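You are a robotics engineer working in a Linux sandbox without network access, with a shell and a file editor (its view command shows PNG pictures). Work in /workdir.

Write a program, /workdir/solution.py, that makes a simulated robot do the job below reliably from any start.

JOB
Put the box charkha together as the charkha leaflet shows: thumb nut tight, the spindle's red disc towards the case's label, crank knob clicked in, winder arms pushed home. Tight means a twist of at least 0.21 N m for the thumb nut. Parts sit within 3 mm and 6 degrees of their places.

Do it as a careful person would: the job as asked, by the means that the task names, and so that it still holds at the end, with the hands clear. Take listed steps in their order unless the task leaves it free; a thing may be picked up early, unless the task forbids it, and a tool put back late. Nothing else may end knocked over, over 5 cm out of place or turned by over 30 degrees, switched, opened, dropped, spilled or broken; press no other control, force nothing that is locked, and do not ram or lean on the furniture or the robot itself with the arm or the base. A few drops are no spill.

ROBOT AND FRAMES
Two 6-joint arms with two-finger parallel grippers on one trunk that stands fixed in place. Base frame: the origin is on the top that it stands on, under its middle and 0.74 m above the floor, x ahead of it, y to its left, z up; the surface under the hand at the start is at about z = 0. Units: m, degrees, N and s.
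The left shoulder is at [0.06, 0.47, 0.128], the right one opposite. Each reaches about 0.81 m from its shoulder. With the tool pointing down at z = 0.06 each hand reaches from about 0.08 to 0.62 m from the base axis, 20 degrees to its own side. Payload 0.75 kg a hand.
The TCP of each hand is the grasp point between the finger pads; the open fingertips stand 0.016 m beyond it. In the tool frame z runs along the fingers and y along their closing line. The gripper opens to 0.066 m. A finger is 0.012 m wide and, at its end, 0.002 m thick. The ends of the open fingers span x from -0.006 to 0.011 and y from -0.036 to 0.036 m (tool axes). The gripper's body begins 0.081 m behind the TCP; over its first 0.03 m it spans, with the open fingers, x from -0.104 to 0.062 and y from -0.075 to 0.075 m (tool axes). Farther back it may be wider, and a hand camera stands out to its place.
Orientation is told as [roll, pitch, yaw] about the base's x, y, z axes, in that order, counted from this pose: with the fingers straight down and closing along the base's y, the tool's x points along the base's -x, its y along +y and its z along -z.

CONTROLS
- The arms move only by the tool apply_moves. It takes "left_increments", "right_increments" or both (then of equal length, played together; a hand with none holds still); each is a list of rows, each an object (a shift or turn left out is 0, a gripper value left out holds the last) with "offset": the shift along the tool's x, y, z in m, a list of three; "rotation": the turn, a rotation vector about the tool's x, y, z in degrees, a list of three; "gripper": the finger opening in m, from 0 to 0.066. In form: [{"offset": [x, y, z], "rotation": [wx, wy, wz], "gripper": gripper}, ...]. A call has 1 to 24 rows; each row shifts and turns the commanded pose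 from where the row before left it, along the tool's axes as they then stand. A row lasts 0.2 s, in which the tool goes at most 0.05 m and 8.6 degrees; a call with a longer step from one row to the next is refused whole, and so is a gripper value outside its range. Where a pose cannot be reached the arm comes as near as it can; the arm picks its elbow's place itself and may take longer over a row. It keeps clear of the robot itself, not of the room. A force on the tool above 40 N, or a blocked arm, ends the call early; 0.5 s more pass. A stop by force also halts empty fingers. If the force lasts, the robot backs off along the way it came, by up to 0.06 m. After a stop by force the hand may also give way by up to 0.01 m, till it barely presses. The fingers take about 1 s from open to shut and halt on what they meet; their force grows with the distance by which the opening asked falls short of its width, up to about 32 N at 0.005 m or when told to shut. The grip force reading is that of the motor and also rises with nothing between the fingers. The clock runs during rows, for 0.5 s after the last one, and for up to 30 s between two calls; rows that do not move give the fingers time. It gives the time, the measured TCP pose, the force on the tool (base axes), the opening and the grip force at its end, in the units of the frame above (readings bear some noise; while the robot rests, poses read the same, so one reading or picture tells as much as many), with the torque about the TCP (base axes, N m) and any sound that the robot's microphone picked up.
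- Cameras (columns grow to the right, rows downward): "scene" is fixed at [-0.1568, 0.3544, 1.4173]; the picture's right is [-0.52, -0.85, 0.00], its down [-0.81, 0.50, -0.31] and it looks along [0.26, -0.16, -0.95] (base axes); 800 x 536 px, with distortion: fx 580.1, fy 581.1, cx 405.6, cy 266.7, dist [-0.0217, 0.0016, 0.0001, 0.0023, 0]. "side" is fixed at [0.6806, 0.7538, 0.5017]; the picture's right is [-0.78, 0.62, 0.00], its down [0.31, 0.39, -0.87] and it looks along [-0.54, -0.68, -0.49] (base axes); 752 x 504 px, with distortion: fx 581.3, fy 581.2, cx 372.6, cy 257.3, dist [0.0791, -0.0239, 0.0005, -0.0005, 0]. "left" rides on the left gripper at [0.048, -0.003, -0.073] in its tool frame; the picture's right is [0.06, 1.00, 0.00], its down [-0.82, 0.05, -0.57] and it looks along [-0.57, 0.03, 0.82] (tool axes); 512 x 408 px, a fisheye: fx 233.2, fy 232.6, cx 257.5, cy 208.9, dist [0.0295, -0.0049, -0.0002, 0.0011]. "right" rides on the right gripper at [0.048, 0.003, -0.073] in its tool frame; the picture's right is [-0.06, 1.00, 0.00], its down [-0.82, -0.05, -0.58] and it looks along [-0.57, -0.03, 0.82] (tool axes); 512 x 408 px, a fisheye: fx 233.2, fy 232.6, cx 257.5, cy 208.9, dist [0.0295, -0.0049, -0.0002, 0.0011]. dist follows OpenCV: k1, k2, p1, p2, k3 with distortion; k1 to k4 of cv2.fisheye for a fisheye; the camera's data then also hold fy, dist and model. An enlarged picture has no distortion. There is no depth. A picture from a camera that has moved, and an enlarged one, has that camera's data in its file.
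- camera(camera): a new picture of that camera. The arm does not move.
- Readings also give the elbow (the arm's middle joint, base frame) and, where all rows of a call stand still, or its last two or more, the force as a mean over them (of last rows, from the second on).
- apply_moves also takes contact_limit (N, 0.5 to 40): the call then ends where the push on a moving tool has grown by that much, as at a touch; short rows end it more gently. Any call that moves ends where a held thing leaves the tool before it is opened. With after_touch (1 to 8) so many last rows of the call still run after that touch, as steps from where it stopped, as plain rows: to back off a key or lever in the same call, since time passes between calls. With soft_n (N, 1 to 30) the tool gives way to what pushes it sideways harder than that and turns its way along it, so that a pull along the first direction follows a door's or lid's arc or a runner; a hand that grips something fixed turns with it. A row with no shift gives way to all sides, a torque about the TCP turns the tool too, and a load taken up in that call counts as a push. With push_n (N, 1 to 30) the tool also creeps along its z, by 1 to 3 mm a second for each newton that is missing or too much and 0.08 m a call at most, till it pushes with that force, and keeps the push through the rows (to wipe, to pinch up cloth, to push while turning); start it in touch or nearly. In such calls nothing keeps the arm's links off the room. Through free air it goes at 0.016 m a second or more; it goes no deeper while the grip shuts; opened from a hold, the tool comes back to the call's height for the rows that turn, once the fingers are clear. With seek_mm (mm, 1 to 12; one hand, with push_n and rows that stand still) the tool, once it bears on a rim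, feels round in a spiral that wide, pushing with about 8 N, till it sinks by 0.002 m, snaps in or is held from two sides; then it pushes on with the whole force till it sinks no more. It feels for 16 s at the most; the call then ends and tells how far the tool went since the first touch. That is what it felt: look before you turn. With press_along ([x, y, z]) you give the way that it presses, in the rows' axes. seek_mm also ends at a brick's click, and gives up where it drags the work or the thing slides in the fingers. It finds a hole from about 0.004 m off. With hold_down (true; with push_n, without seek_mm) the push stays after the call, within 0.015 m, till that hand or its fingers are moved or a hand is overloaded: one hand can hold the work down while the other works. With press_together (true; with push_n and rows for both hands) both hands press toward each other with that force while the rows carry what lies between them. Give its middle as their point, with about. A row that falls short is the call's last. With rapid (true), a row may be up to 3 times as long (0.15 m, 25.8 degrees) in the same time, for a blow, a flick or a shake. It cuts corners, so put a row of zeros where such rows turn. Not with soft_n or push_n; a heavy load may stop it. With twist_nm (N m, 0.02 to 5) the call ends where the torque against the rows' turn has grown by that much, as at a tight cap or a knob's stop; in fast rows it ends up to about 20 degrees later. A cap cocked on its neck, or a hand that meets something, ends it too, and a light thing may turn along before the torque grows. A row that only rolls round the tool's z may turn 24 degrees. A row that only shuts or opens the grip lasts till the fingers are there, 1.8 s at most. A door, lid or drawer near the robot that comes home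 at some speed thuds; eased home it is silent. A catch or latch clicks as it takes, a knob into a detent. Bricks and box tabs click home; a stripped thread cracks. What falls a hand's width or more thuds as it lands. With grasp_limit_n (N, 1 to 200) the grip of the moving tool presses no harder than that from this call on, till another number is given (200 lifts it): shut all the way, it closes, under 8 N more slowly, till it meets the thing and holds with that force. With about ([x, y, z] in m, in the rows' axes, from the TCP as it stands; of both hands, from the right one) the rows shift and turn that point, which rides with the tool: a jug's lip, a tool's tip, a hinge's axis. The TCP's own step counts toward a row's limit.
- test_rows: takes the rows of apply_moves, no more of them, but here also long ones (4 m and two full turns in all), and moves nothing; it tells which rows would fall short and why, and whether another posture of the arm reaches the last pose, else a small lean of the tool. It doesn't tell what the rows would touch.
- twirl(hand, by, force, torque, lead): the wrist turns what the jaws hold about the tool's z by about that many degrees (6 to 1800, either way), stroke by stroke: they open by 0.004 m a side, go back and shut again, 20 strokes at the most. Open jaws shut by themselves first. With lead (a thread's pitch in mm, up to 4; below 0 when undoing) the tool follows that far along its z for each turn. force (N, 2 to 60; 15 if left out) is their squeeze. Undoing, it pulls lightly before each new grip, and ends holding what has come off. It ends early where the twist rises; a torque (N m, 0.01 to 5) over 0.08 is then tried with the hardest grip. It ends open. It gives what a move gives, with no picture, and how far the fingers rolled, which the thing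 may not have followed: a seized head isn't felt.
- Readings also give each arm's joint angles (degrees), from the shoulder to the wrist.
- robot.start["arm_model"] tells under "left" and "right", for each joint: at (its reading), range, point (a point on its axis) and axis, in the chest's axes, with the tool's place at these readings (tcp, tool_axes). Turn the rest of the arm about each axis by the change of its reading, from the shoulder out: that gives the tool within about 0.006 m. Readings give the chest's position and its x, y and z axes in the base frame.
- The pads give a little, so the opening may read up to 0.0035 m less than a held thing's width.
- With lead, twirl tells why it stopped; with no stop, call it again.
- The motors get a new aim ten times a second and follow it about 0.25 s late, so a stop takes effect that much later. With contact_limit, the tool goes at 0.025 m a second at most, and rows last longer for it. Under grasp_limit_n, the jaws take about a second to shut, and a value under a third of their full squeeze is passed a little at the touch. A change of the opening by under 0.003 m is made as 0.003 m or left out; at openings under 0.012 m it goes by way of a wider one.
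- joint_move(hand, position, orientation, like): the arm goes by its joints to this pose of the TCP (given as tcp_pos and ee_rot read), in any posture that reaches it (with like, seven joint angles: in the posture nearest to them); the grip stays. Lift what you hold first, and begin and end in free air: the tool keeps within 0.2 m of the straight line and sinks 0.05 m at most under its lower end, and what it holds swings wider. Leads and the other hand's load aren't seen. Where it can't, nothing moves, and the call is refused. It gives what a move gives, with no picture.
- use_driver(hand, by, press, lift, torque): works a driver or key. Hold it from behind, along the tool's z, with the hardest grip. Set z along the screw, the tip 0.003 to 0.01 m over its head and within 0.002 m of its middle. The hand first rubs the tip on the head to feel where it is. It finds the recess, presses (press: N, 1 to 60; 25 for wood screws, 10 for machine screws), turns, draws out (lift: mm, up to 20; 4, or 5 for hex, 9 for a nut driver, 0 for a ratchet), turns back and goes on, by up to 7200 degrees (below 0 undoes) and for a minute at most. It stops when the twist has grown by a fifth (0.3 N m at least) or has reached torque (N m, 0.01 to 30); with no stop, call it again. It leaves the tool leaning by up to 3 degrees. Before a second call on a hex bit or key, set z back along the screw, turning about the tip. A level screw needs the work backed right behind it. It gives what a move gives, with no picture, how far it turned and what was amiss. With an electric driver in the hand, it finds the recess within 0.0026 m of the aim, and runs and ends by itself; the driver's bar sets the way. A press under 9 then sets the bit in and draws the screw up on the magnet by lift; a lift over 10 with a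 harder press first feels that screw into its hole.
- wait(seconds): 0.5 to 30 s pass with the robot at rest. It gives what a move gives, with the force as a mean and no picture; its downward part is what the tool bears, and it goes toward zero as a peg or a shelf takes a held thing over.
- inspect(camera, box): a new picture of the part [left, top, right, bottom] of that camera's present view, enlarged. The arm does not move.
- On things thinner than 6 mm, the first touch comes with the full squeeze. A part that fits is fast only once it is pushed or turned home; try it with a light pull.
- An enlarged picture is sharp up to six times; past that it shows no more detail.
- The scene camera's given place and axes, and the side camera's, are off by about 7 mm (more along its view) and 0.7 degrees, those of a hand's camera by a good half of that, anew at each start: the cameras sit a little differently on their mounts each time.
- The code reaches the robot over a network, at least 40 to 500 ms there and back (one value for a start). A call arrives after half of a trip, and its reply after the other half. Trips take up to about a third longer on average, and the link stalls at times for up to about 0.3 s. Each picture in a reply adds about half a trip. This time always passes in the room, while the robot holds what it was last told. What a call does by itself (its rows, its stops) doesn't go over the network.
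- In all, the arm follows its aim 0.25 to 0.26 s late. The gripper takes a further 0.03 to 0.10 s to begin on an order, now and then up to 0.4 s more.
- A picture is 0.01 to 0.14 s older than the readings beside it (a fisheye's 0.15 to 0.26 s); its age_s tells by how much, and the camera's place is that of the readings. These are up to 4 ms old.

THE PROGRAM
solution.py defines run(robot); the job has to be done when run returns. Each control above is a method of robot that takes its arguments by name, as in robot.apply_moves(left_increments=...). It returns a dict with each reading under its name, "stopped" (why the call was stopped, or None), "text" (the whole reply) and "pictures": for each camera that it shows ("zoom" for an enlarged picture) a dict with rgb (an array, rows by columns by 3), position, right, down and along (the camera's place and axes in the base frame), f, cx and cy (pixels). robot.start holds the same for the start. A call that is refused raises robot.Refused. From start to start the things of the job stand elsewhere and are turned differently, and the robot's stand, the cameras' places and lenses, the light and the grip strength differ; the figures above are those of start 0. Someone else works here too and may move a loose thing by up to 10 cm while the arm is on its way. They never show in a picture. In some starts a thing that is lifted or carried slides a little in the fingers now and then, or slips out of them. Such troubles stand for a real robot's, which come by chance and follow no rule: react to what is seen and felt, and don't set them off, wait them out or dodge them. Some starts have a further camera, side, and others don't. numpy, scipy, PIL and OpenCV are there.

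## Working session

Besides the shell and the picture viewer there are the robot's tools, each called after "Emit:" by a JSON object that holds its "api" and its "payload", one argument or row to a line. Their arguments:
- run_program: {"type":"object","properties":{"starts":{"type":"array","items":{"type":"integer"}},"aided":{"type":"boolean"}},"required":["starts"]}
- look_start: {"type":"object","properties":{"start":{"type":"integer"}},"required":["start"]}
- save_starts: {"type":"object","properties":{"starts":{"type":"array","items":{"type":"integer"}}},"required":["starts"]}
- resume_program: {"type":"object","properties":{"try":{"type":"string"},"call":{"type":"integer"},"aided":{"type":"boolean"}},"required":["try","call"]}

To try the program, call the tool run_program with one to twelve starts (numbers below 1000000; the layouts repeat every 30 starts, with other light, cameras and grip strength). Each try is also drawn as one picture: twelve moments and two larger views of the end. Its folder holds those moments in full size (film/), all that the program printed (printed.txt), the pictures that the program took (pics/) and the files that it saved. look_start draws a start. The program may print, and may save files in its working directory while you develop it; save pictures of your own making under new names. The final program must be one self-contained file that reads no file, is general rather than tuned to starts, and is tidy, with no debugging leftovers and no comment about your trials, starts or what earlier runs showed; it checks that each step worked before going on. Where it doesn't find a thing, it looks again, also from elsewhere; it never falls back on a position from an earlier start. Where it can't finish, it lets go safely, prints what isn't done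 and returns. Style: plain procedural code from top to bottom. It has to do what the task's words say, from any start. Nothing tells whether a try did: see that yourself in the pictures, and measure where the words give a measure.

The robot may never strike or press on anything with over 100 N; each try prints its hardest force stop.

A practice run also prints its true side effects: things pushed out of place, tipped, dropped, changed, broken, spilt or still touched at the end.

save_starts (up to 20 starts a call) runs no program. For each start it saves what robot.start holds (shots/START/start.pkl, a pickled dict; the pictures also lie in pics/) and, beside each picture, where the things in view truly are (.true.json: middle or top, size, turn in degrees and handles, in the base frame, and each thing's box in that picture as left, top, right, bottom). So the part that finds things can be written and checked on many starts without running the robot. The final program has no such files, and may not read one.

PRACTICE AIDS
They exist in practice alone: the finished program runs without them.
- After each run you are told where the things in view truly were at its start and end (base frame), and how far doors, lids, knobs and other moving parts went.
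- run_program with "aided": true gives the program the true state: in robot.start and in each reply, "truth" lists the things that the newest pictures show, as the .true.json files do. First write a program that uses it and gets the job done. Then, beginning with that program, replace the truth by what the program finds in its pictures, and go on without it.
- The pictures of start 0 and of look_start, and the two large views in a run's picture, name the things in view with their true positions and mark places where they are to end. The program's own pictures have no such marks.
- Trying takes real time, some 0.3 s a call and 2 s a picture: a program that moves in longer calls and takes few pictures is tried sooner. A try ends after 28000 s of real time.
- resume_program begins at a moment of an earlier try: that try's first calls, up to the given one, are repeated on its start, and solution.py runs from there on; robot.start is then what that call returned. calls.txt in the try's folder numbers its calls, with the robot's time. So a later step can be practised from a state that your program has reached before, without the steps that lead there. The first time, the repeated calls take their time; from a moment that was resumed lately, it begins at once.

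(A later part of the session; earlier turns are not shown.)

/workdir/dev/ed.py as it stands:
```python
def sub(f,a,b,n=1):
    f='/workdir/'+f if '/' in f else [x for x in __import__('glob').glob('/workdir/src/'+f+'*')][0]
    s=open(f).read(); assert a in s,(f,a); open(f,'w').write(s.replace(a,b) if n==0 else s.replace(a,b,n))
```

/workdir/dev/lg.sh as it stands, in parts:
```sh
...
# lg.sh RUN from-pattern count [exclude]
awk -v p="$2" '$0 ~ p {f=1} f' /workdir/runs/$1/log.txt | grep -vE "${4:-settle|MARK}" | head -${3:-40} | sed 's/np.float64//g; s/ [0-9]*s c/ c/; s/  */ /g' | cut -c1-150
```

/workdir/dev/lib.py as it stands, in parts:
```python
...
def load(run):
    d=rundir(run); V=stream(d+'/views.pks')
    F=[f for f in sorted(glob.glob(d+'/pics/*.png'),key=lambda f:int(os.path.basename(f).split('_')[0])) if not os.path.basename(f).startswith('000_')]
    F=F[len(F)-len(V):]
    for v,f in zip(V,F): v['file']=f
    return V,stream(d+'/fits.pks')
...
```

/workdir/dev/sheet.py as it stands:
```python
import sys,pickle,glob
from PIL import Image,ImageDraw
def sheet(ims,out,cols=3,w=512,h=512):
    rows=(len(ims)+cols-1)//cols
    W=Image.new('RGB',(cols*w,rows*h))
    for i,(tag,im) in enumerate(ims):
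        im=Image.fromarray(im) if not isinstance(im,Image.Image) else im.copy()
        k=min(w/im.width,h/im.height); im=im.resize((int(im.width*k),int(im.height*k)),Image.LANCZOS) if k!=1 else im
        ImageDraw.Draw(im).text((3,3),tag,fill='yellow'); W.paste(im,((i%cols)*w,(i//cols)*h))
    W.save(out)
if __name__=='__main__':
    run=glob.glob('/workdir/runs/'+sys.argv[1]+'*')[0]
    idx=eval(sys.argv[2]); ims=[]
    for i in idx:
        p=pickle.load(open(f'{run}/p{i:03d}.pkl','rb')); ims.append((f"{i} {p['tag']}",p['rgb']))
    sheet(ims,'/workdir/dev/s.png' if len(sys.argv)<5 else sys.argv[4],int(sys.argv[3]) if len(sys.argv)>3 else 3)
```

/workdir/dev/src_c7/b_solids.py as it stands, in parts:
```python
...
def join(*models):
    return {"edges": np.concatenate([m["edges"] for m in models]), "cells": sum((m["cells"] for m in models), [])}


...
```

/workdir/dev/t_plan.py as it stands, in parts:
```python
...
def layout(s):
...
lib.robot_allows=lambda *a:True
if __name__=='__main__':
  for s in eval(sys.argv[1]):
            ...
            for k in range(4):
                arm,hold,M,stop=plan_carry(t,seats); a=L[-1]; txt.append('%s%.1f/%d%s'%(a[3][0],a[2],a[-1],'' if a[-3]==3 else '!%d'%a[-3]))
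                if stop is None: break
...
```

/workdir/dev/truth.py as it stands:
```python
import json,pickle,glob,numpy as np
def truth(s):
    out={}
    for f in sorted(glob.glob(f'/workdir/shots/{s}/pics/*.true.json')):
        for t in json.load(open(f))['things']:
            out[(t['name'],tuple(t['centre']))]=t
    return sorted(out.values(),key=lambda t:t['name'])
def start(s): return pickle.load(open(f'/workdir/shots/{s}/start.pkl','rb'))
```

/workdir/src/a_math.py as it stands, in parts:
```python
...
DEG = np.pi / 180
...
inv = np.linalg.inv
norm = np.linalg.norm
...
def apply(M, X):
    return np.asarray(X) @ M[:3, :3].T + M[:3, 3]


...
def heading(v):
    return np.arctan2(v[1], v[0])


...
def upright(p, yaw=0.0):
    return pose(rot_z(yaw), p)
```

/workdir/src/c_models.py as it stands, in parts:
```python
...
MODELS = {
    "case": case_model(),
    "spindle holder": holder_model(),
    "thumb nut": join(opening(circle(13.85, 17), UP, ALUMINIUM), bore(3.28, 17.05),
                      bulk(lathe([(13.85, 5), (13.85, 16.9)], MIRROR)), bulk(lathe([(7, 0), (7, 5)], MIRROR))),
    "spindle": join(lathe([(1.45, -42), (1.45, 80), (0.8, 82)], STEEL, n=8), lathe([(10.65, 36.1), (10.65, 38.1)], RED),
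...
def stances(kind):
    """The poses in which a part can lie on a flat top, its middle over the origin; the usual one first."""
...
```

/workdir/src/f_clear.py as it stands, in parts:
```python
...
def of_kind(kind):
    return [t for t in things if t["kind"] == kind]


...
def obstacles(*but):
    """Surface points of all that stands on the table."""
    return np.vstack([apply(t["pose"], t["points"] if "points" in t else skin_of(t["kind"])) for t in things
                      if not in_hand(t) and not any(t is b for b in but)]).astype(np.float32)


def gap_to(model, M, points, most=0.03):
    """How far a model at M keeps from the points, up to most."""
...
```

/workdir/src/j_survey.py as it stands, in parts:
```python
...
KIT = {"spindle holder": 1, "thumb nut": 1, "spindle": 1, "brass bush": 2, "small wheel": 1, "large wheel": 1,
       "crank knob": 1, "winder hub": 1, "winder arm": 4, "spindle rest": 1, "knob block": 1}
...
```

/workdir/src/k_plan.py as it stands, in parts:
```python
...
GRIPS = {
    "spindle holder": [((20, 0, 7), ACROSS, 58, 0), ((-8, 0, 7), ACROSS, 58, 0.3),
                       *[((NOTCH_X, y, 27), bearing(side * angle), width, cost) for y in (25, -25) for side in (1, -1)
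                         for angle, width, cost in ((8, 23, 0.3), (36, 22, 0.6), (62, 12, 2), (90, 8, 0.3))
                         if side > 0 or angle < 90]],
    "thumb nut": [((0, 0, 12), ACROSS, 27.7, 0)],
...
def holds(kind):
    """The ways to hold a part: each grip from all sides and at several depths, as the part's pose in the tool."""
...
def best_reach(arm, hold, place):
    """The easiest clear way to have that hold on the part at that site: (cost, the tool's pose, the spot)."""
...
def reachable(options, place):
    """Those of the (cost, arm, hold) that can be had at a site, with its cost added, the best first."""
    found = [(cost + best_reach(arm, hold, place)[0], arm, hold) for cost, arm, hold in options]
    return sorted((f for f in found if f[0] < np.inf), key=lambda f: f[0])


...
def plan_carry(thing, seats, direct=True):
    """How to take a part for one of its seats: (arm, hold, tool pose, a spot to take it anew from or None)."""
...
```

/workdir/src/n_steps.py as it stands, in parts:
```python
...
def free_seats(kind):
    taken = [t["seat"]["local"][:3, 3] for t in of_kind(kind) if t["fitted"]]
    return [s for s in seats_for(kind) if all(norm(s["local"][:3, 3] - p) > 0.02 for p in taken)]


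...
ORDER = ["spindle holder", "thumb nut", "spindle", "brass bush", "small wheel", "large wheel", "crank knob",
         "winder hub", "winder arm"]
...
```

```bash
cd /workdir; grep -n "TROUBLE\|plan winder\|found\|look winder arm\|grip winder arm" runs/028_start93/log.txt | tail -18 | sed 's/ [0-9]*s c/ c/; s/  */ /g' | cut -c1-150; echo; grep -n -B14 -A12 -m1 "TROUBLE" runs/028_start64/log.txt | grep -v settle | sed 's/ [0-9]*s c/ c/; s/  */ /g' | cut -c1-150
```

```text
17:[p28 c61] found winder arm 0.78 [0.17 0.37 0. ] 0.00
18:[p28 c61] found spindle 0.87 [0.39 0.03 0.02] 90.00
150:[p86 c294] TROUBLE the left hand was stopped (stopped in row 4 (left hand): the held thing left the tool; the commanded pose is now the measured o
260:[p137 c478] plan winder hub 0.02 left goal width 50 depth 0.00 least 3.00 tilt 0.01
267:[p139 c491] TROUBLE the left hand was stopped on its way (stopped in row 4 (left hand): the held thing left the tool; the commanded pose is now th
269:[p141 c497] found winder hub 0.92 [ 0.31 0.33 -0. ] 0.01
270:[p141 c497] plan winder hub 0.01 left goal width 50 depth 0.00 least 3.00 tilt 0.01
289:[p150 c542] plan winder arm 2.49 left [0.41 0.3 0. ] width 8 depth 0.30 least 3.00 tilt 15.00
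290:[p151 c545] look winder arm [1.8 0.95 1.46 0.82 1.79 0.95] [ 0.52 0.15 -1.4 ] [-0.29 -0.47 -0.04]
293:[p151 c550] TROUBLE the winder arm is not held as it should be
296:[p153 c557] found winder arm 0.85 [0.12 0.2 0.01] 89.99
297:[p153 c557] TROUBLE no hand can take the winder arm
299:[p155 c561] found winder arm 0.85 [0.12 0.2 0.01] 90.00
300:[p155 c561] TROUBLE no hand can take the winder arm
302:[p157 c565] found winder arm 0.86 [0.12 0.2 0.01] 90.00
303:[p157 c565] TROUBLE no hand can take the winder arm
305:[p167 c585] found winder arm 0.87 [0.12 0.2 0.01] 90.00
306:[p167 c585] TROUBLE no hand can take the winder arm

266-[p137 c521] pushed 22 [-1.7 -0.3 23.4] [206.66 -79.55 85.76] []
267-[p137 c522] pushed 28 [-3.5 -0.6 29.4] [206.03 -76.83 85.78] []
268-[p138 c526] case 0.86 [-0.62 0.33 0.77] [ 0.02 -0.13 0.15]
269-[p139 c527] part large wheel 0.52 [-0.88 -0.53 -0.11] [ 0.15 -0.31 2.57]
270-[p140 c528] part crank knob 0.66 [-0.94 6.74 1.3 ] [ 0.5 -0.16 0.06]
271-[p140 c528] SEATED crank knob 0.66 [ 0.99 -0.99 1.3 ] [ 0.07 -0.52 8.12]
272-[p142 c532] part large wheel 0.82 [ 1.65 -0.02 -1.26] [-0.01 0.06 -0. ]
273-[p142 c532] hole 0.02 298.00 0.82
274-[p144 c536] part large wheel 0.85 [-0.1 -0.41 -0.72] [ 0.01 0.03 -0. ]
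275-[p144 c536] hole 0.04 194.40 0.91
276-[p146 c542] part large wheel 0.90 [-0.56 -0.31 1.17] [ 0.04 0.02 -0. ]
277-[p146 c542] hole 0.04 298.40 0.91
278-[p148 c546] part large wheel 0.88 [-0.05 -0.33 0.39] [-0.04 0.05 0. ]
279-[p148 c546] hole 0.06 298.40 0.91
280:[p148 c546] TROUBLE the large wheel and its hole are not to be seen
281-[p148 c546] MARK trouble cpu 75
282-[p150 c552] part large wheel 0.81 [ 0.72 0.99 -0.67] [-0. 0.07 -0. ]
283-[p150 c552] hole 0.03 312.00 0.84
284-[p152 c556] part large wheel 0.88 [ 0.07 -0.24 -0.72] [ 0. 0.03 -0. ]
285-[p152 c556] hole 0.09 192.80 0.91
286-[p154 c562] part large wheel 0.89 [-0.58 -0.15 1.04] [-0.01 0.03 -0. ]
287-[p154 c562] hole 0.07 297.60 0.91
288-[p156 c566] part large wheel 0.89 [-0.03 -0.51 0.26] [-0.06 0.04 -0. ]
289-[p156 c566] hole 0.07 298.00 0.91
290-[p156 c566] TROUBLE the large wheel and its hole are not to be seen
291-[p156 c566] MARK trouble cpu 76
292-[p158 c572] part large wheel 0.80 [ 0.48 0.94 -0.69] [-0.05 0.07 -0. ]
```

```bash
cd /workdir; sed -n '205,271p' runs/028_start64/log.txt | grep -v settle | sed 's/ [0-9]*s c/ c/; s/  */ /g' | cut -c1-170; grep -n "heard" runs/028_start64/replies.txt | head
```

```text
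[p106 c425] hole fit 0.55 [ 0.01 0. 0. -0. 0. 0.03]
[p106 c425] plan crank knob 5.01 right [ 0.28 -0.21 0.01] width 41 depth 0.69 least 3.00 tilt 30.20
[p107 c428] look crank knob [1.68 0.84 0.64 0.35 1.66 0.85] [ 0. 1.51 -0.58] [-0.31 0.15 -1.78]
[p107 c432] at grasp [-0.57 0.7 0.26]
[p108 c436] grip crank knob 0.74 [-1.37 -0.76 2.47] [-0.75 3.52 -0.2 ] w 40.00
[p109 c439] grip crank knob 0.88 [-0.76 -0.02 -0.98] [ 0.73 10.89 0.29] w 40.00
[p109 c441] set down [-0.58 0.03 -1.53]
[p110 c445] look crank knob [1.7 0.85 0.41 0.23 1.65 0.84] [-2.25 -2.84 -0.95] [ 0.82 -1.6 -1.83]
[p110 c445] plan crank knob 2.24 right goal width 17.80 depth 0.15 least 3.00 tilt 40.66
[p111 c448] look crank knob [1.56 0.77 0.39 0.19 1.55 0.8 ] [-0.41 -0.61 -1.3 ] [0.47 0.21 0.44]
[p111 c450] at grasp [-1.01 -0.88 0.17]
[p112 c454] grip crank knob 0.68 [-0.06 -0.04 -0.65] [-0.17 0.76 0.31] w 16.60
[p112 c454] MARK fetched crank knob cpu 71
[p114 c459] grip crank knob 0.63 [0.06 0.1 0.16] [ 0.08 -0.64 -0.61] w 16.60
[p114 c459] case 0.89 [-0.35 -1.25 -0.31] [-0.46 -0.41 -0.29]
[p115 c460] part large wheel 0.81 [-0.1 1.76 1.19] [ 0.92 -0.01 3.04]
[p116 c461] hole 2.21 356.40 0.73
[p116 c461] hole fit 1.00 [-0.74 -0.02 0. 0. -0. -0.16]
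[p116 c461] change [0.14 0.41 0.51] [0.87 0.1 1. ]
[p118 c467] grip crank knob 0.67 [-0.02 -0. 0.12] [ 0.02 -0.23 -0.08] w 16.60
[p118 c467] case 0.90 [-0.04 -0.11 -0.02] [0.02 0.02 0.02]
[p119 c468] part large wheel 0.79 [-0.64 -0.1 0.22] [0.26 0. 0.03]
[p120 c469] hole 0.64 359.60 0.61
[p120 c469] change [-0.67 -0.48 0.14] [-0.1 -0.04 0.09]
[p122 c473] grip crank knob 0.66 [-0.02 -0. 0.02] [-0.01 0.01 0.02] w 16.60
[p122 c473] case 0.92 [-0.26 -0.14 0.16] [ 0.01 0.01 -0. ]
[p123 c474] part large wheel 0.79 [-0.13 0.01 0.08] [0.08 0. 0.01]
[p124 c475] hole 0.67 0.00 0.60
[p124 c475] change [-0.4 -0.21 0.19] [-0.01 -0.1 -0. ]
[p124 c476] slip on 6.32 [0.07 0.73 3.68] [0.3 0.8 2.1]
[p124 c477] home 0.61 [-0.24 1.04 0.61] [-1.8 -1.7 5.4]
[p124 c478] pushed 11 [-1.7 -2.4 11.1] [ 211.56 -103.63 68.72] []
[p124 c479] pushed 15 [-4.4 -2.7 16.4] [ 210.71 -100.42 67.23] []
[p124 c480] pushed 18 [-2.3 -2.3 19. ] [209.82 -97.64 62.48] []
[p125 c485] case 0.89 [-0.09 -2.14 -0.71] [-0.03 -0.21 0.08]
[p126 c486] part large wheel 0.82 [0.54 2.32 0.43] [0. 0.26 0.65]
[p127 c487] part crank knob 0.73 [-3.04 4.62 1.03] [-0.03 0.14 -0.19]
[p127 c487] SEATED crank knob 0.73 [ 0.13 -0.13 1.04] [0.13 0.05 6.42]
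[p127 c487] MARK fitted crank knob cpu 72
[p128 c490] look crank knob [1.53 0.77] [-1.84 3.48 -1.17] [0.1 0.02 0.4 ]
[p128 c493] pushed 16 [-1.5 -1.5 17.4] [209.26 -90.37 85.77] []
[p128 c494] pushed 22 [-2.5 -1.9 23.7] [207.83 -87.44 85.69] []
[p128 c495] pushed 28 [-3.9 -1.6 28.7] [206.78 -84.22 85.61] []
[p129 c499] case 0.81 [ 0.53 4.38 -0.05] [0.34 0.08 0.27]
[p130 c500] part large wheel 0.14 [-0.9 -0.49 -0.09] [ 0.03 -0.07 0.19]
[p132 c506] case again [np.float64(0.7818166010723178), np.float64(0.7860170111522141)] [-0. -0. 0.]
[p134 c512] case 0.73 [ 0.82 -0.04 -1.14] [-0.07 -0.01 0.12]
[p135 c513] part large wheel 0.75 [-0.35 -4.04 -0.25] [-0.39 -0.47 -2.54]
[p136 c514] part crank knob 0.74 [-2.61 6.5 -0.3 ] [ 0.14 -0.06 0. ]
[p136 c514] SEATED crank knob 0.74 [ 0.29 -0.29 -0.29] [-0.01 -0.15 8.39]
[p137 c517] look crank knob [1.55 0.79] [-0.15 0.32 -0.07] [ 0.04 0.1 -1.67]
[p137 c520] pushed 16 [-0.9 -0.6 15.7] [207.72 -82.91 85.9 ] []
[p137 c521] pushed 22 [-1.7 -0.3 23.4] [206.66 -79.55 85.76] []
[p137 c522] pushed 28 [-3.5 -0.6 29.4] [206.03 -76.83 85.78] []
[p138 c526] case 0.86 [-0.62 0.33 0.77] [ 0.02 -0.13 0.15]
[p139 c527] part large wheel 0.52 [-0.88 -0.53 -0.11] [ 0.15 -0.31 2.57]
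[p140 c528] part crank knob 0.66 [-0.94 6.74 1.3 ] [ 0.5 -0.16 0.06]
[p140 c528] SEATED crank knob 0.66 [ 0.99 -0.99 1.3 ] [ 0.07 -0.52 8.12]
6548:heard: snap
```

```bash
cd /workdir; awk 'NR<=6548 && /^## /{l=$0} END{print l}' runs/028_start64/replies.txt; sed -n '6525,6550p' runs/028_start64/replies.txt | grep -v left_ | cut -c1-140; for s in 82 83 90 93 65 66 67 68 69 70; do echo -n "$s: "; awk '/^## /{l=$2} /^heard/{printf "%s:%s ", l, $2}' runs/028_start$s/replies.txt; grep -h "pushed\|swing" runs/028_start$s/log.txt | head -6 | awk '{printf "%s %s %s | ", $3,$4,$5}'; echo; done
```

```text
## 481 apply_moves {'right_increments': 2}
## 481 apply_moves {'right_increments': 2}
time_s: 672.8
right_tcp_pos: [0.2172, -0.1025, 0.0629]
right_ee_rot: [5.3, -49.0, 75.3]
right_contact_force: [-1.4, -0.1, 14.5]
right_mean force: [-2.52, -0.95, 15.52]
right_ft_torque: [0.02, -0.25, -0.05]
right_grip_width: 0.0306
right_gripper_force: 0.1
right_joint angles: [57.9, 1.6, 0.0, 139.3, 111.3, 19.6, -124.5]
right_elbow: [0.0963, -0.4119, 0.4262]
right joints allow a turn about the tool's z of: [300.0, -50.0]
chest position: [0.0001, -0.0001, 0.1279]
chest axes: [[1.0, 0.0, 0.0001], [0.0, 1.0, 0.0], [-0.0001, 0.0, 1.0]]
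heard: snap
## 482 apply_moves {'right_increments': 17}
time_s: 676.9
82: 526:snap c525] pushed 11 | c526] pushed 15 | c526] swing -13.71 | c527] swing -4.78 | c528] swing -1.47 | c647] swing -0.93 | 
83: 529:snap 825:thud c527] pushed 11 | c528] pushed 15 | c529] pushed 18 | c529] swing 6.67 | c530] swing 1.18 | c656] swing -6.81 | 
90: 496:snap c495] pushed 11 | c496] pushed 15 | c496] swing 18.38 | c497] swing 6.22 | c498] swing -0.77 | c610] swing -0.28 | 
93: 470:snap c469] pushed 11 | c470] pushed 15 | c470] swing 3.15 | c471] swing 0.32 | 
65: 480:snap c479] pushed 11 | c480] pushed 15 | c480] swing 5.13 | c481] swing 1.88 | c583] swing -0.65 | c735] swing -3.08 | 
66: 583:snap c582] pushed 11 | c583] pushed 15 | c583] swing 10.37 | c584] swing 1.69 | c649] swing -0.45 | c701] swing -2.34 | 
67: 485:snap c484] pushed 11 | c485] pushed 15 | c485] swing -18.81 | c486] swing -8.62 | c487] swing -1.02 | c633] swing -0.20 | 
68: 453:snap c452] pushed 11 | c453] pushed 15 | c453] swing -26.40 | c454] swing -16.64 | c455] swing -6.28 | c456] swing 0.18 | 
69: 452:snap c451] pushed 11 | c452] pushed 15 | c452] swing -11.71 | c453] swing -1.89 | c595] swing -3.44 | c596] swing 0.14 | 
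70: 407:snap c406] pushed 11 | c407] pushed 15 | c407] swing -14.45 | c408] swing -1.95 | c612] swing -1.24 | c646] swing -0.28 | 
```

```bash
cd /workdir; grep -A14 "swing 18.38" runs/028_start90/log.txt | grep -v settle | sed 's/ [0-9]*s c/ c/; s/  */ /g' | cut -c1-150; grep "large wheel\|crank knob" runs/028_start90/log.txt | tail -4 | cut -c1-150; grep "plan crank" runs/028_start*/log.txt | grep goal | awk '{print $1,$8,$9,$NF}' | cut -c10-80; cd dev; python3 - <<'EOF'
from lib import *
for s in (82,83,90,93,65,66,67,68,69,70):
    V,F=load('028_start%d'%s)
    T={k:P for k,P,f in V[-1]['things']}
    print(s, '%.1f'%(heading((inv(T['case'])@T['large wheel'])[:,0])/DEG), '%.1f'%(heading(T['large wheel'][:,0])/DEG))
EOF
```

```text
[p146 c496] swing 18.38
[p146 c497] swing 6.22
[p146 c498] swing -0.77
[p147 c503] case 0.94 [ 0.08 -0.15 0.51] [-0.1 0.01 0.03]
[p148 c504] part large wheel 0.68 [ 0.28 0.77 -0.13] [-0.55 0.47 -2.06]
[p149 c505] part crank knob 0.72 [-1.6 1.44 0.63] [-0.06 -0.07 0. ]
[p149 c505] SEATED crank knob 0.72 [ 0.5 -0. 0.64] [0.09 0.03 2.49]
[p149 c505] MARK fitted crank knob cpu 82
[p149 c505] plan winder arm 2.10 left [0.4 0.11 0. ] width 8 depth 0.30 least 3.00 tilt 15.01
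[p150 c508] look winder arm [1.8 0.95 0.85 0.67 1.76 0.96] [-0.01 0.1 -2.04] [-0.33 -0.39 0.33]
[p150 c510] at grasp [-0.07 0.31 -0.28]
[p151 c514] grip winder arm 0.79 [-0.71 0.35 1.06] [0.76 0.01 0.14] w 6.30
[p152 c518] grip winder arm 0.81 [ 0.24 0.01 -0.17] [-0.09 -0.07 0.06] w 6.10
[p149 1493s c505] MARK fitted crank knob cpu 82
[p242 2281s c913]   part large wheel 0.88 [-0.11  0.34 -0.63] [ 0.06 -0.04  0.9 ]
[p243 2282s c914]   part crank knob 0.85 [-2.63  3.3  -0.66] [-0.03  0.09 -0.05]
[p243 2282s c914] SEATED crank knob 0.85 [ 0.51  0.   -0.64] [-0.02 -0.1   4.93]
start64/log.txt:[p110 right goal 40.66
start65/log.txt:[p123 left goal 40.65
start66/log.txt:[p140 left goal 34.21
start67/log.txt:[p113 right goal 33.31
start68/log.txt:[p118 right goal 40.98
start68/log.txt:[p124 right goal 33.85
start69/log.txt:[p117 right goal 41.35
start70/log.txt:[p111 right goal 33.85
start82/log.txt:[p119 right goal 40.66
start83/log.txt:[p127 left goal 40.32
start90/log.txt:[p112 left goal 41.02
start93/log.txt:[p116 right goal 40.52
82 -51.3 -142.6
83 -54.5 -144.4
90 -59.4 -151.1
93 -50.0 -140.2
65 -50.1 -140.9
66 -50.4 -140.3
67 -49.4 -140.1
68 -48.4 -139.4
69 -50.7 -142.2
70 -51.4 -142.1
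```

```bash
cd /workdir/dev; cat > e1.py <<'EOF'
from ed import sub
sub('k_', '''def robot_allows(arm, M, width):
    """Near the robot's own base and mast, ask it whether it would let the tool get there."""
    if norm(M[:2, 3] - arm["shoulder"][:2]) > 0.2 and norm(M[:2, 3]) > 0.14:
        return True
    way''', '''def near_robot(arm, M):
    return norm(M[:2, 3] - arm["shoulder"][:2]) < 0.2 or norm(M[:2, 3]) < 0.14


def robot_allows(arm, M, width):
    """Ask the robot whether it would let the tool get there, so near its own base or mast."""
    way''')
sub('k_', '''        usable = [(cost, arm, hold) for cost, arm, hold in reachable(every, here)[:150]
                  if robot_allows(arm, best_reach(arm, hold, here)[1], hold["width"])]
''', '''        usable = []
        for rank, (cost, arm, hold) in enumerate(reachable(every, here)):
            M = best_reach(arm, hold, here)[1]
            if not near_robot(arm, M) or rank < 150 and robot_allows(arm, M, hold["width"]):
                usable.append((cost, arm, hold))
''')
EOF
python3 e1.py; cat t_re2.py; python3 - <<'EOF'
from lib import *
for k in KIT:
    if k in GRIPS: print(k, len(holds(k)), [(np.round(M[2,:3],2).tolist(), round(M[2,3]*1000,1)) for M in stances(k)])
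EOF
sed -n 1,93p ../src/c_models.py
```

```text
# refit recorded fits from their starts with old and new fit code
from lib import *
import collections
new=fit; G=dict(globals()); exec(open('/tmp/d_fit_old.py').read(),G); old=G['fit']
D=collections.defaultdict(list)
for run in sys.argv[1:]:
    V,F=load(run); seen=collections.Counter()
    for f in F:
        key=f['tag'],f['kind']; seen[key]+=1
        if seen[key]>4 or f['score']<0.5: continue
        vs=[ready(V[n]) for n in f['views']]
        if f['tag']=='grip':
            for v in vs: v['hiders']=v['hiders'][:1]
        a=(MODELS[f['kind']],f['start'],vs,f['spread'],others_of(vs[0],f['kind'],f['start']))
        M0,s0,_=old(*a); M,sc,_=new(*a)
        p=vs[0]['tool'][:3,3] if f['kind']=='case' else f['M'][:3,3]
        dp=(apply(M@inv(M0),p)-p)/MM
        D[key].append(np.r_[s0,sc-s0,norm(dp)])
        if abs(sc-s0)>0.07 or norm(dp)>1.2: print(run[-2:],f['views'],key,'%.2f %.2f'%(s0,sc),dp)
for k in sorted(D):
    a=np.array(D[k]); print(k,len(a),a.mean(0))
spindle holder 3325 [([0.0, 0.0, 1.0], np.float64(0.0)), ([-0.54, 0.0, -0.84], np.float64(30.4)), ([0.0, 1.0, 0.0], np.float64(29.0)), ([0.0, -1.0, 0.0], np.float64(29.0)), ([1.0, 0.0, -0.03], np.float64(38.4))]
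thumb nut 192 [([0.0, 0.0, 1.0], np.float64(0.0)), ([0.0, 0.0, -1.0], np.float64(17.1)), ([0.28, -0.52, 0.81], np.float64(4.1)), ([-0.77, 0.63, 0.0], np.float64(13.8))]
spindle 192 [([-0.55, 0.83, 0.07], np.float64(8.0))]
brass bush 192 [([0.0, 0.0, 1.0], np.float64(0.0)), ([1.0, -0.1, 0.0], np.float64(9.0))]
small wheel 69 [([0.0, 0.0, 1.0], np.float64(0.0)), ([-0.48, 0.88, 0.0], np.float64(44.0))]
large wheel 69 [([0.0, 0.0, 1.0], np.float64(0.0))]
crank knob 200 [([-0.99, 0.16, 0.06], np.float64(7.2)), ([0.0, 0.0, -1.0], np.float64(41.0))]
winder hub 384 [([0.0, 0.0, 1.0], np.float64(0.0)), ([0.0, 0.0, -1.0], np.float64(42.0)), ([0.0, -1.0, 0.0], np.float64(25.0)), ([0.0, -0.9, 0.45], np.float64(13.5)), ([-0.45, -0.54, 0.71], np.float64(10.5))]
winder arm 2291 [([0.0, 0.0, 1.0], np.float64(0.1)), ([0.0, -1.0, 0.0], np.float64(6.1)), ([0.0, 1.0, 0.0], np.float64(6.1))]
# ---------------------------------------------------------------- the kit and the gripper

CLOTH, HOLE, BLACK = (95, 115, 135), (45, 32, 22), (62, 60, 60)
TEAK, BEECH, MAPLE, ROSEWOOD, RED = (170, 115, 78), (225, 178, 112), (238, 200, 135), (105, 64, 58), (215, 40, 45)
# A fourth value marks a metal: it mirrors what is round it, so its edges may show any step in tone.
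STEEL, BRASS = (170, 158, 145, 1), (205, 165, 60, 1)
ALUMINIUM, MIRROR = (190, 188, 182, 1), (150, 160, 170, 1)

FLOOR, RIM, STUD_X, TALL_X, SHORT_X = 16, 24.45, -108, -22, 105
STUD_TOP, TALL_TOP, SHORT_TOP = 42.3, 85.6, 66.2
HOLDER_HOLE, NOTCH_X, CRANK_X, DISC_TOP, SOCKET_Z = 22, -26, 48, 11.2, 31.5


def bore(r, z, x=0.0):
    return opening(circle(r, z, x, 0, 16), UP, HOLE)


def case_fittings():
    pins = [lathe([(2.8, FLOOR), (2.8, top - 2), (1.9, top)], STEEL, x, 0, 12)
            for x, top in ((STUD_X, STUD_TOP), (TALL_X, TALL_TOP), (SHORT_X, SHORT_TOP))]
    return join(*pins, *[box(-166, -126.4, y - 3.1, y + 3.1, FLOOR, 20.8, ROSEWOOD) for y in (-32.9, 32.9)])


def case_model():
    outer, inner = (-190.1, 190.1, -80, 80), (-183.2, 183.2, -73.15, 73.15)
    rims = loft([rect(*outer, 0), rect(*outer, RIM), rect(*inner, RIM + 1e-4), rect(*inner, FLOOR)], TEAK)
    boards = [box(*outer, 0, FLOOR, TEAK)]
    boards += [box(*outer[:2], inner[k], outer[k], 0, RIM, TEAK) for k in (2, 3)]
    boards += [box(inner[k], outer[k], *outer[2:], 0, RIM, TEAK) for k in (0, 1)]
    return join({"edges": rims["edges"][4:16], "cells": []}, *map(bulk, boards), case_fittings())


def holder_model():
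    pieces = [box(-38, 38, -29, 29, 0, 11.7, BEECH), bore(3.55, 11.7, HOLDER_HOLE)]
    for s in (1, -1):
        pieces.append(box(NOTCH_X - 10.9, NOTCH_X + 10.9, 21.05 * s, 29 * s, 11.7, 33.8, BEECH))
        pieces += [loft([rect(NOTCH_X + k * gap, NOTCH_X + k * 10.9, 21.05 * s, 29 * s, z)
                         for gap, z in ((2.1, 33.8), (2.1, 39.7), (5.9, 45.9))], BEECH) for k in (1, -1)]
    return join(*pieces)


def wheel_model(r, low, high, top):
    return join(lathe([(r, low), (r, high)], BEECH, n=56), lathe([(15, high + 0.7), (15, top - 0.7)], BEECH),
                bulk(lathe([(15, 0), (15, top - 1), (14, top)], BEECH)), bore(3.25, top))


def hub_model():
    socket = opening([(25, y, SOCKET_Z + z) for y, z in ((-6.3, -6.1), (6.3, -6.1), (6.3, 6.1), (-6.3, 6.1))],
                     (1, 0, 0), (15, 10, 10))
    return join(box(-25, 25, -25, 25, 20, 42, ROSEWOOD), lathe([(15, 0), (15, 20)], ROSEWOOD),
                *[placed(socket, upright((0, 0, 0), k * np.pi / 2)) for k in range(4)])


def winder_arm_model():
    bar = loft([[(x, -w, 6 - w), (x, w, 6 - w), (x, w, 6 + w), (x, -w, 6 + w)]
                for x, w in ((-44.1, 4.35), (-40, 6.08), (44.1, 6.08))], MAPLE)
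    return join(bar, lathe([(4.45, 12.08), (2.45, 27.7), (4.8, 36), (3.05, 39.1)], MAPLE, 37.1, 0, 12))


MODELS = {
    "case": case_model(),
    "spindle holder": holder_model(),
    "thumb nut": join(opening(circle(13.85, 17), UP, ALUMINIUM), bore(3.28, 17.05),
                      bulk(lathe([(13.85, 5), (13.85, 16.9)], MIRROR)), bulk(lathe([(7, 0), (7, 5)], MIRROR))),
    "spindle": join(lathe([(1.45, -42), (1.45, 80), (0.8, 82)], STEEL, n=8), lathe([(10.65, 36.1), (10.65, 38.1)], RED),
                    lathe([(5.5, -19), (6.75, -17.5), (6.75, -4), (4.95, 0), (6.75, 4), (6.75, 17.5), (5.5, 19)],
                          BLACK, n=16)),
    "brass bush": join(lathe([(8.4, 0), (8.98, 0.6), (8.98, 11.5), (8.4, 12.1)], BRASS), bore(3.28, 12.1)),
    "small wheel": wheel_model(44, 15.85, 24.2, 40),
    "large wheel": wheel_model(66, 1, DISC_TOP, 32),
    "crank knob": join(lathe([(1.7, 0), (2.87, 1.9), (2.87, 10)], STEEL, n=12),
                       lathe([(7.9, 10), (7.9, 13.1), (6.45, 17), (8.93, 26.1), (8.85, 36.8), (5, 41)], RED, n=20)),
    "winder hub": hub_model(),
    "winder arm": winder_arm_model(),
    "spindle rest": join(box(-32, 32, -18, 18, 0, 7.3, TEAK),
                         *[box(21 * s, 29 * s, 2.2 * k, 10 * k, 7.3, 24.8, TEAK) for s in (1, -1) for k in (1, -1)]),
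    "knob block": join(box(-30, 30, -20, 20, 0, 20, TEAK), bore(3.5, 20)),
    "mast": lathe([(50, 0), (50, 45), (28, 65), (28, 400)], BLACK, n=12),
    "arm base": lathe([(103, 0), (103, 15), (78, 30), (78, 160)], BLACK, n=16),
}
CRANK_HOLE = join(bulk(MODELS["large wheel"]), bore(3.2, DISC_TOP, CRANK_X))
ON_REST = pose(rot_y(np.pi / 2), (0, 0, 21.3 * MM))
ROUND = ("thumb nut", "brass bush", "small wheel", "large wheel", "crank knob", "spindle")
SPINNING = (*ROUND, "winder hub")
REVERSIBLE = ("brass bush", "small wheel")


@lru_cache(None)
def skin_of(kind):
    return skin(MODELS[kind], {"mast": 12, "arm base": 12, "case": 5}.get(kind, 3.5) * MM)


@lru_cache(None)
```

```bash
cd /workdir/dev; cat > t_drop.py <<'EOF'
# t_drop.py seed count "kind substrings" : plan chains for dropped parts
from t_plan import *
def assemble_before(kind):
    for k in ORDER[:ORDER.index(kind)]:
        for t in of_kind(k):
            s=free_seats(k)[0]; t.update(pose=s['pose'],seat=s,fitted=True)
def drop(seed,kinds):
    rng=np.random.default_rng(seed); s=int(rng.integers(30)); kind=kinds[rng.integers(len(kinds))]
    C=layout(s); assemble_before(kind)
    if kind not in [t['kind'] for t in things] or not all(of_kind(k) for k in ORDER[:ORDER.index(kind)]): return None
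    t=of_kind(kind)[rng.integers(len(of_kind(kind)))]; st=stances(kind); k=int(rng.integers(len(st))); k=k or int(rng.integers(len(st)))
    pts=obstacles(t); goal=free_seats(kind)[0]['pose'][:3,3]
    for _ in range(200):
        f=rng.choice([0,0,rng.uniform()]); p=(t['pose'][:3,3]*(1-f)+goal*f+rng.normal(0,.025,3))*(1,1,0)
        if (np.abs(apply(inv(C),p)[:2])<(.18,.07)).all(): p[2]=.0162
        M=upright(p,rng.uniform(0,7))@st[k]
        if gap_to(MODELS[kind],M,pts[pts[:,2]>p[2]+.001])>.001: break
    else: return None
    t['pose']=M; return s,kind,t,k
if __name__=='__main__':
  kinds=[k for k in ORDER if any(w in k for w in sys.argv[3].split(','))]
  for seed in eval(sys.argv[1]) if sys.argv[1][0]=='[' else range(int(sys.argv[1]),int(sys.argv[1])+int(sys.argv[2])):
    try: d=drop(seed,kinds)
    except IndexError: d=None
    if not d: continue
    s,kind,t,k=d; t0=time.time(); L=[]; lib.note=lambda *a:L.append(a); txt=[]; p=np.round(t['pose'][:3,3]*100)
    try:
        for n in range(5):
            arm,hold,M,stop=plan_carry(t,free_seats(kind)); a=L[-1]; txt.append('%s%.1f/%d%s'%(a[3][0],a[2],a[-1],'' if a[-3]==3 else '!%d'%a[-3]))
            if stop is None: break
            t['pose']=stop['pose']
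        else: txt.append('LOOP')
    except Trouble as e: txt.append('FAIL '+str(e)[:14])
    print(seed,'L%d'%s,kind.split()[-1],'st%d'%k,p,'>'.join(txt),'%.0fs'%(time.time()-t0),flush=True)
EOF
export OMP_NUM_THREADS=1 OPENBLAS_NUM_THREADS=1; (timeout 400 python3 t_drop.py 0 30 "arm" > /tmp/d1.txt 2>&1 &); timeout 400 python3 t_drop.py 100 50 "holder,nut,spindle,bush,wheel,knob,hub" > /tmp/d2.txt 2>&1; cat /tmp/d1.txt /tmp/d2.txt | cut -c1-120
```

```text
0 L25 arm st1 [42. 43.  1.] l1.4/22>l4.4/37>l0.2/0 16s
1 L14 arm st2 [31. 34.  1.] l4.5/37>l0.2/0 12s
2 L25 arm st0 [28. 44.  0.] l0.2/0 3s
3 L24 arm st0 [11.  7.  0.] l3.6/37>l0.2/0 15s
4 L21 arm st2 [23. 38.  1.] l4.8/29>l0.2/0 12s
5 L20 arm st2 [11. 11.  1.] FAIL no hand can ta 2s
6 L13 arm st1 [21. 38.  1.] l4.5/29>l0.2/0 11s
7 L28 arm st2 [32.  2.  2.] l0.9/0!0>l4.5/29>l0.2/0 20s
8 L21 arm st2 [11. 28.  1.] FAIL no hand can ta 1s
9 L12 arm st2 [17. 30.  1.] l1.5/0!-4>l4.6/29>l0.2/0 14s
10 L23 arm st0 [26. 33.  0.] l0.2/0 4s
11 L4 arm st2 [ 9. -2.  1.] r2.0/22!0>r0.6/0>r0.6/0>r0.6/0>r0.6/0>LOOP 14s
12 L18 arm st2 [24. 33.  1.] l5.9/29!0>l0.2/0 8s
13 L26 arm st2 [30. 38.  1.] l4.6/29>l0.2/0 6s
14 L4 arm st1 [34. 38.  1.] l4.3/37>l0.2/0 8s
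15 L27 arm st2 [23. 33.  1.] l4.5/29>l0.2/0 5s
16 L16 arm st2 [12. 30.  1.] l0.6/0>l4.3/37>l0.2/0 9s
17 L22 arm st0 [37. 39.  0.] l0.2/0 3s
18 L26 arm st2 [47. 23.  1.] l5.2/29>l0.2/0 7s
19 L17 arm st1 [22. 29.  1.] l4.4/37>l0.2/0 8s
20 L26 arm st1 [42. 18.  1.] l4.6/29>l0.2/0 7s
21 L9 arm st1 [34. 35.  1.] l0.6/0>l4.3/37>l0.2/0 13s
22 L23 arm st1 [20. 29.  1.] l5.5/44!-4>l0.2/0 10s
24 L11 arm st2 [24. 31.  1.] l0.6/0>l0.6/0>l0.6/0>l0.6/0>l0.6/0>LOOP 25s
25 L15 arm st2 [ 1. -7.  1.] r5.0/44!0>r0.2/0 5s
26 L25 arm st1 [27. 46.  1.] l0.6/0>l4.3/37>l0.2/0 13s
27 L0 arm st0 [ 6. 32.  0.] l4.3/37!0>l0.2/0 6s
28 L19 arm st2 [31. 15.  2.] FAIL no hand can ta 1s
29 L28 arm st1 [20. 34.  1.] l0.9/14>l4.5/29>l0.2/0 12s
100 L23 knob st1 [41.  7.  4.] l0.0/0>l6.5/52>l2.4/41 31s
101 L9 hub st3 [35. 41.  1.] l1.2/33 3s
102 L13 nut st2 [47. -1.  0.] l1.8/21>l0.1/0 2s
103 L16 spindle st0 [37. 11.  1.] l0.4/4 2s
104 L21 knob st1 [45. -6.  4.] r0.0/0>r6.5/52>r2.4/33 47s
105 L8 wheel st0 [ 30. -29.   0.] r0.1/0 2s
106 L16 hub st2 [58. 37.  3.] l2.7/29 12s
107 L3 wheel st0 [ 25. -23.   0.] r0.1/0 2s
108 L0 knob st1 [42. -2.  4.] r0.1/7>r6.5/52>r2.4/33 27s
109 L16 wheel st1 [ 42. -33.   4.] r2.5/44 2s
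110 L17 hub st3 [32. 24.  1.] l1.2/26 3s
111 L14 nut st2 [15.  0.  0.] l0.9/36 0s
112 L5 holder st3 [49. 35.  3.] l4.3/45>l0.4/0 12s
113 L8 holder st3 [43. 15.  3.] l4.3/45>l0.5/0 13s
114 L4 wheel st0 [ 14. -26.   0.] r0.1/0 1s
115 L18 wheel st0 [ 25. -25.   0.] r0.1/0 1s
116 L7 nut st2 [31.  8.  2.] l0.6/16>l1.7/21>l0.1/0 4s
117 L3 hub st1 [33. 34.  4.] l2.4/44>l3.1/29 12s
118 L11 hub st3 [44. 33.  1.] l1.2/33 2s
119 L12 hub st2 [51. 46.  3.] l2.4/52 20s
120 L9 knob st0 [ 49. -36.   1.] r2.4/33 2s
121 L8 wheel st0 [ 23. -27.   0.] r0.1/0 1s
122 L25 knob st0 [42. 13.  1.] l3.7/3>l2.4/41 9s
123 L0 wheel st0 [ 26. -23.   0.] r0.1/0 2s
124 L26 knob st1 [ 34. -29.   4.] r6.5/52>r2.4/33 11s
125 L13 knob st0 [18. -7.  1.] r4.2/3>r2.4/33 13s
126 L9 holder st4 [47. 21.  4.] l4.4/54>l0.4/0 8s
127 L15 holder st3 [43. 13.  3.] l4.3/45>l0.4/0 10s
128 L21 wheel st0 [ 25. -20.   0.] r0.1/0 2s
129 L16 bush st1 [29.  2.  3.] r4.5/37>r0.4/0 17s
130 L21 bush st1 [34.  8.  3.] r1.6/29>r0.0/0>r0.0/0>r0.0/0>r0.0/0>LOOP 43s
131 L13 wheel st0 [ 21. -23.   0.] r0.2/7 2s
132 L25 nut st3 [ 53. -20.   1.] r1.2/14>r1.9/13>l0.2/0 12s
133 L15 hub st2 [38. 20.  3.] l2.4/44 16s
134 L23 hub st2 [-3. 24.  3.] FAIL no hand can ta 2s
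135 L14 wheel st1 [ 41. -12.   4.] r2.5/44 2s
136 L29 nut st2 [ 49. -35.   0.] r2.3/13>l0.2/0 7s
137 L14 knob st0 [ 17. -12.   1.] r4.0/11>r2.4/33 14s
138 L19 wheel st1 [35. -6.  6.] r2.5/44 2s
```

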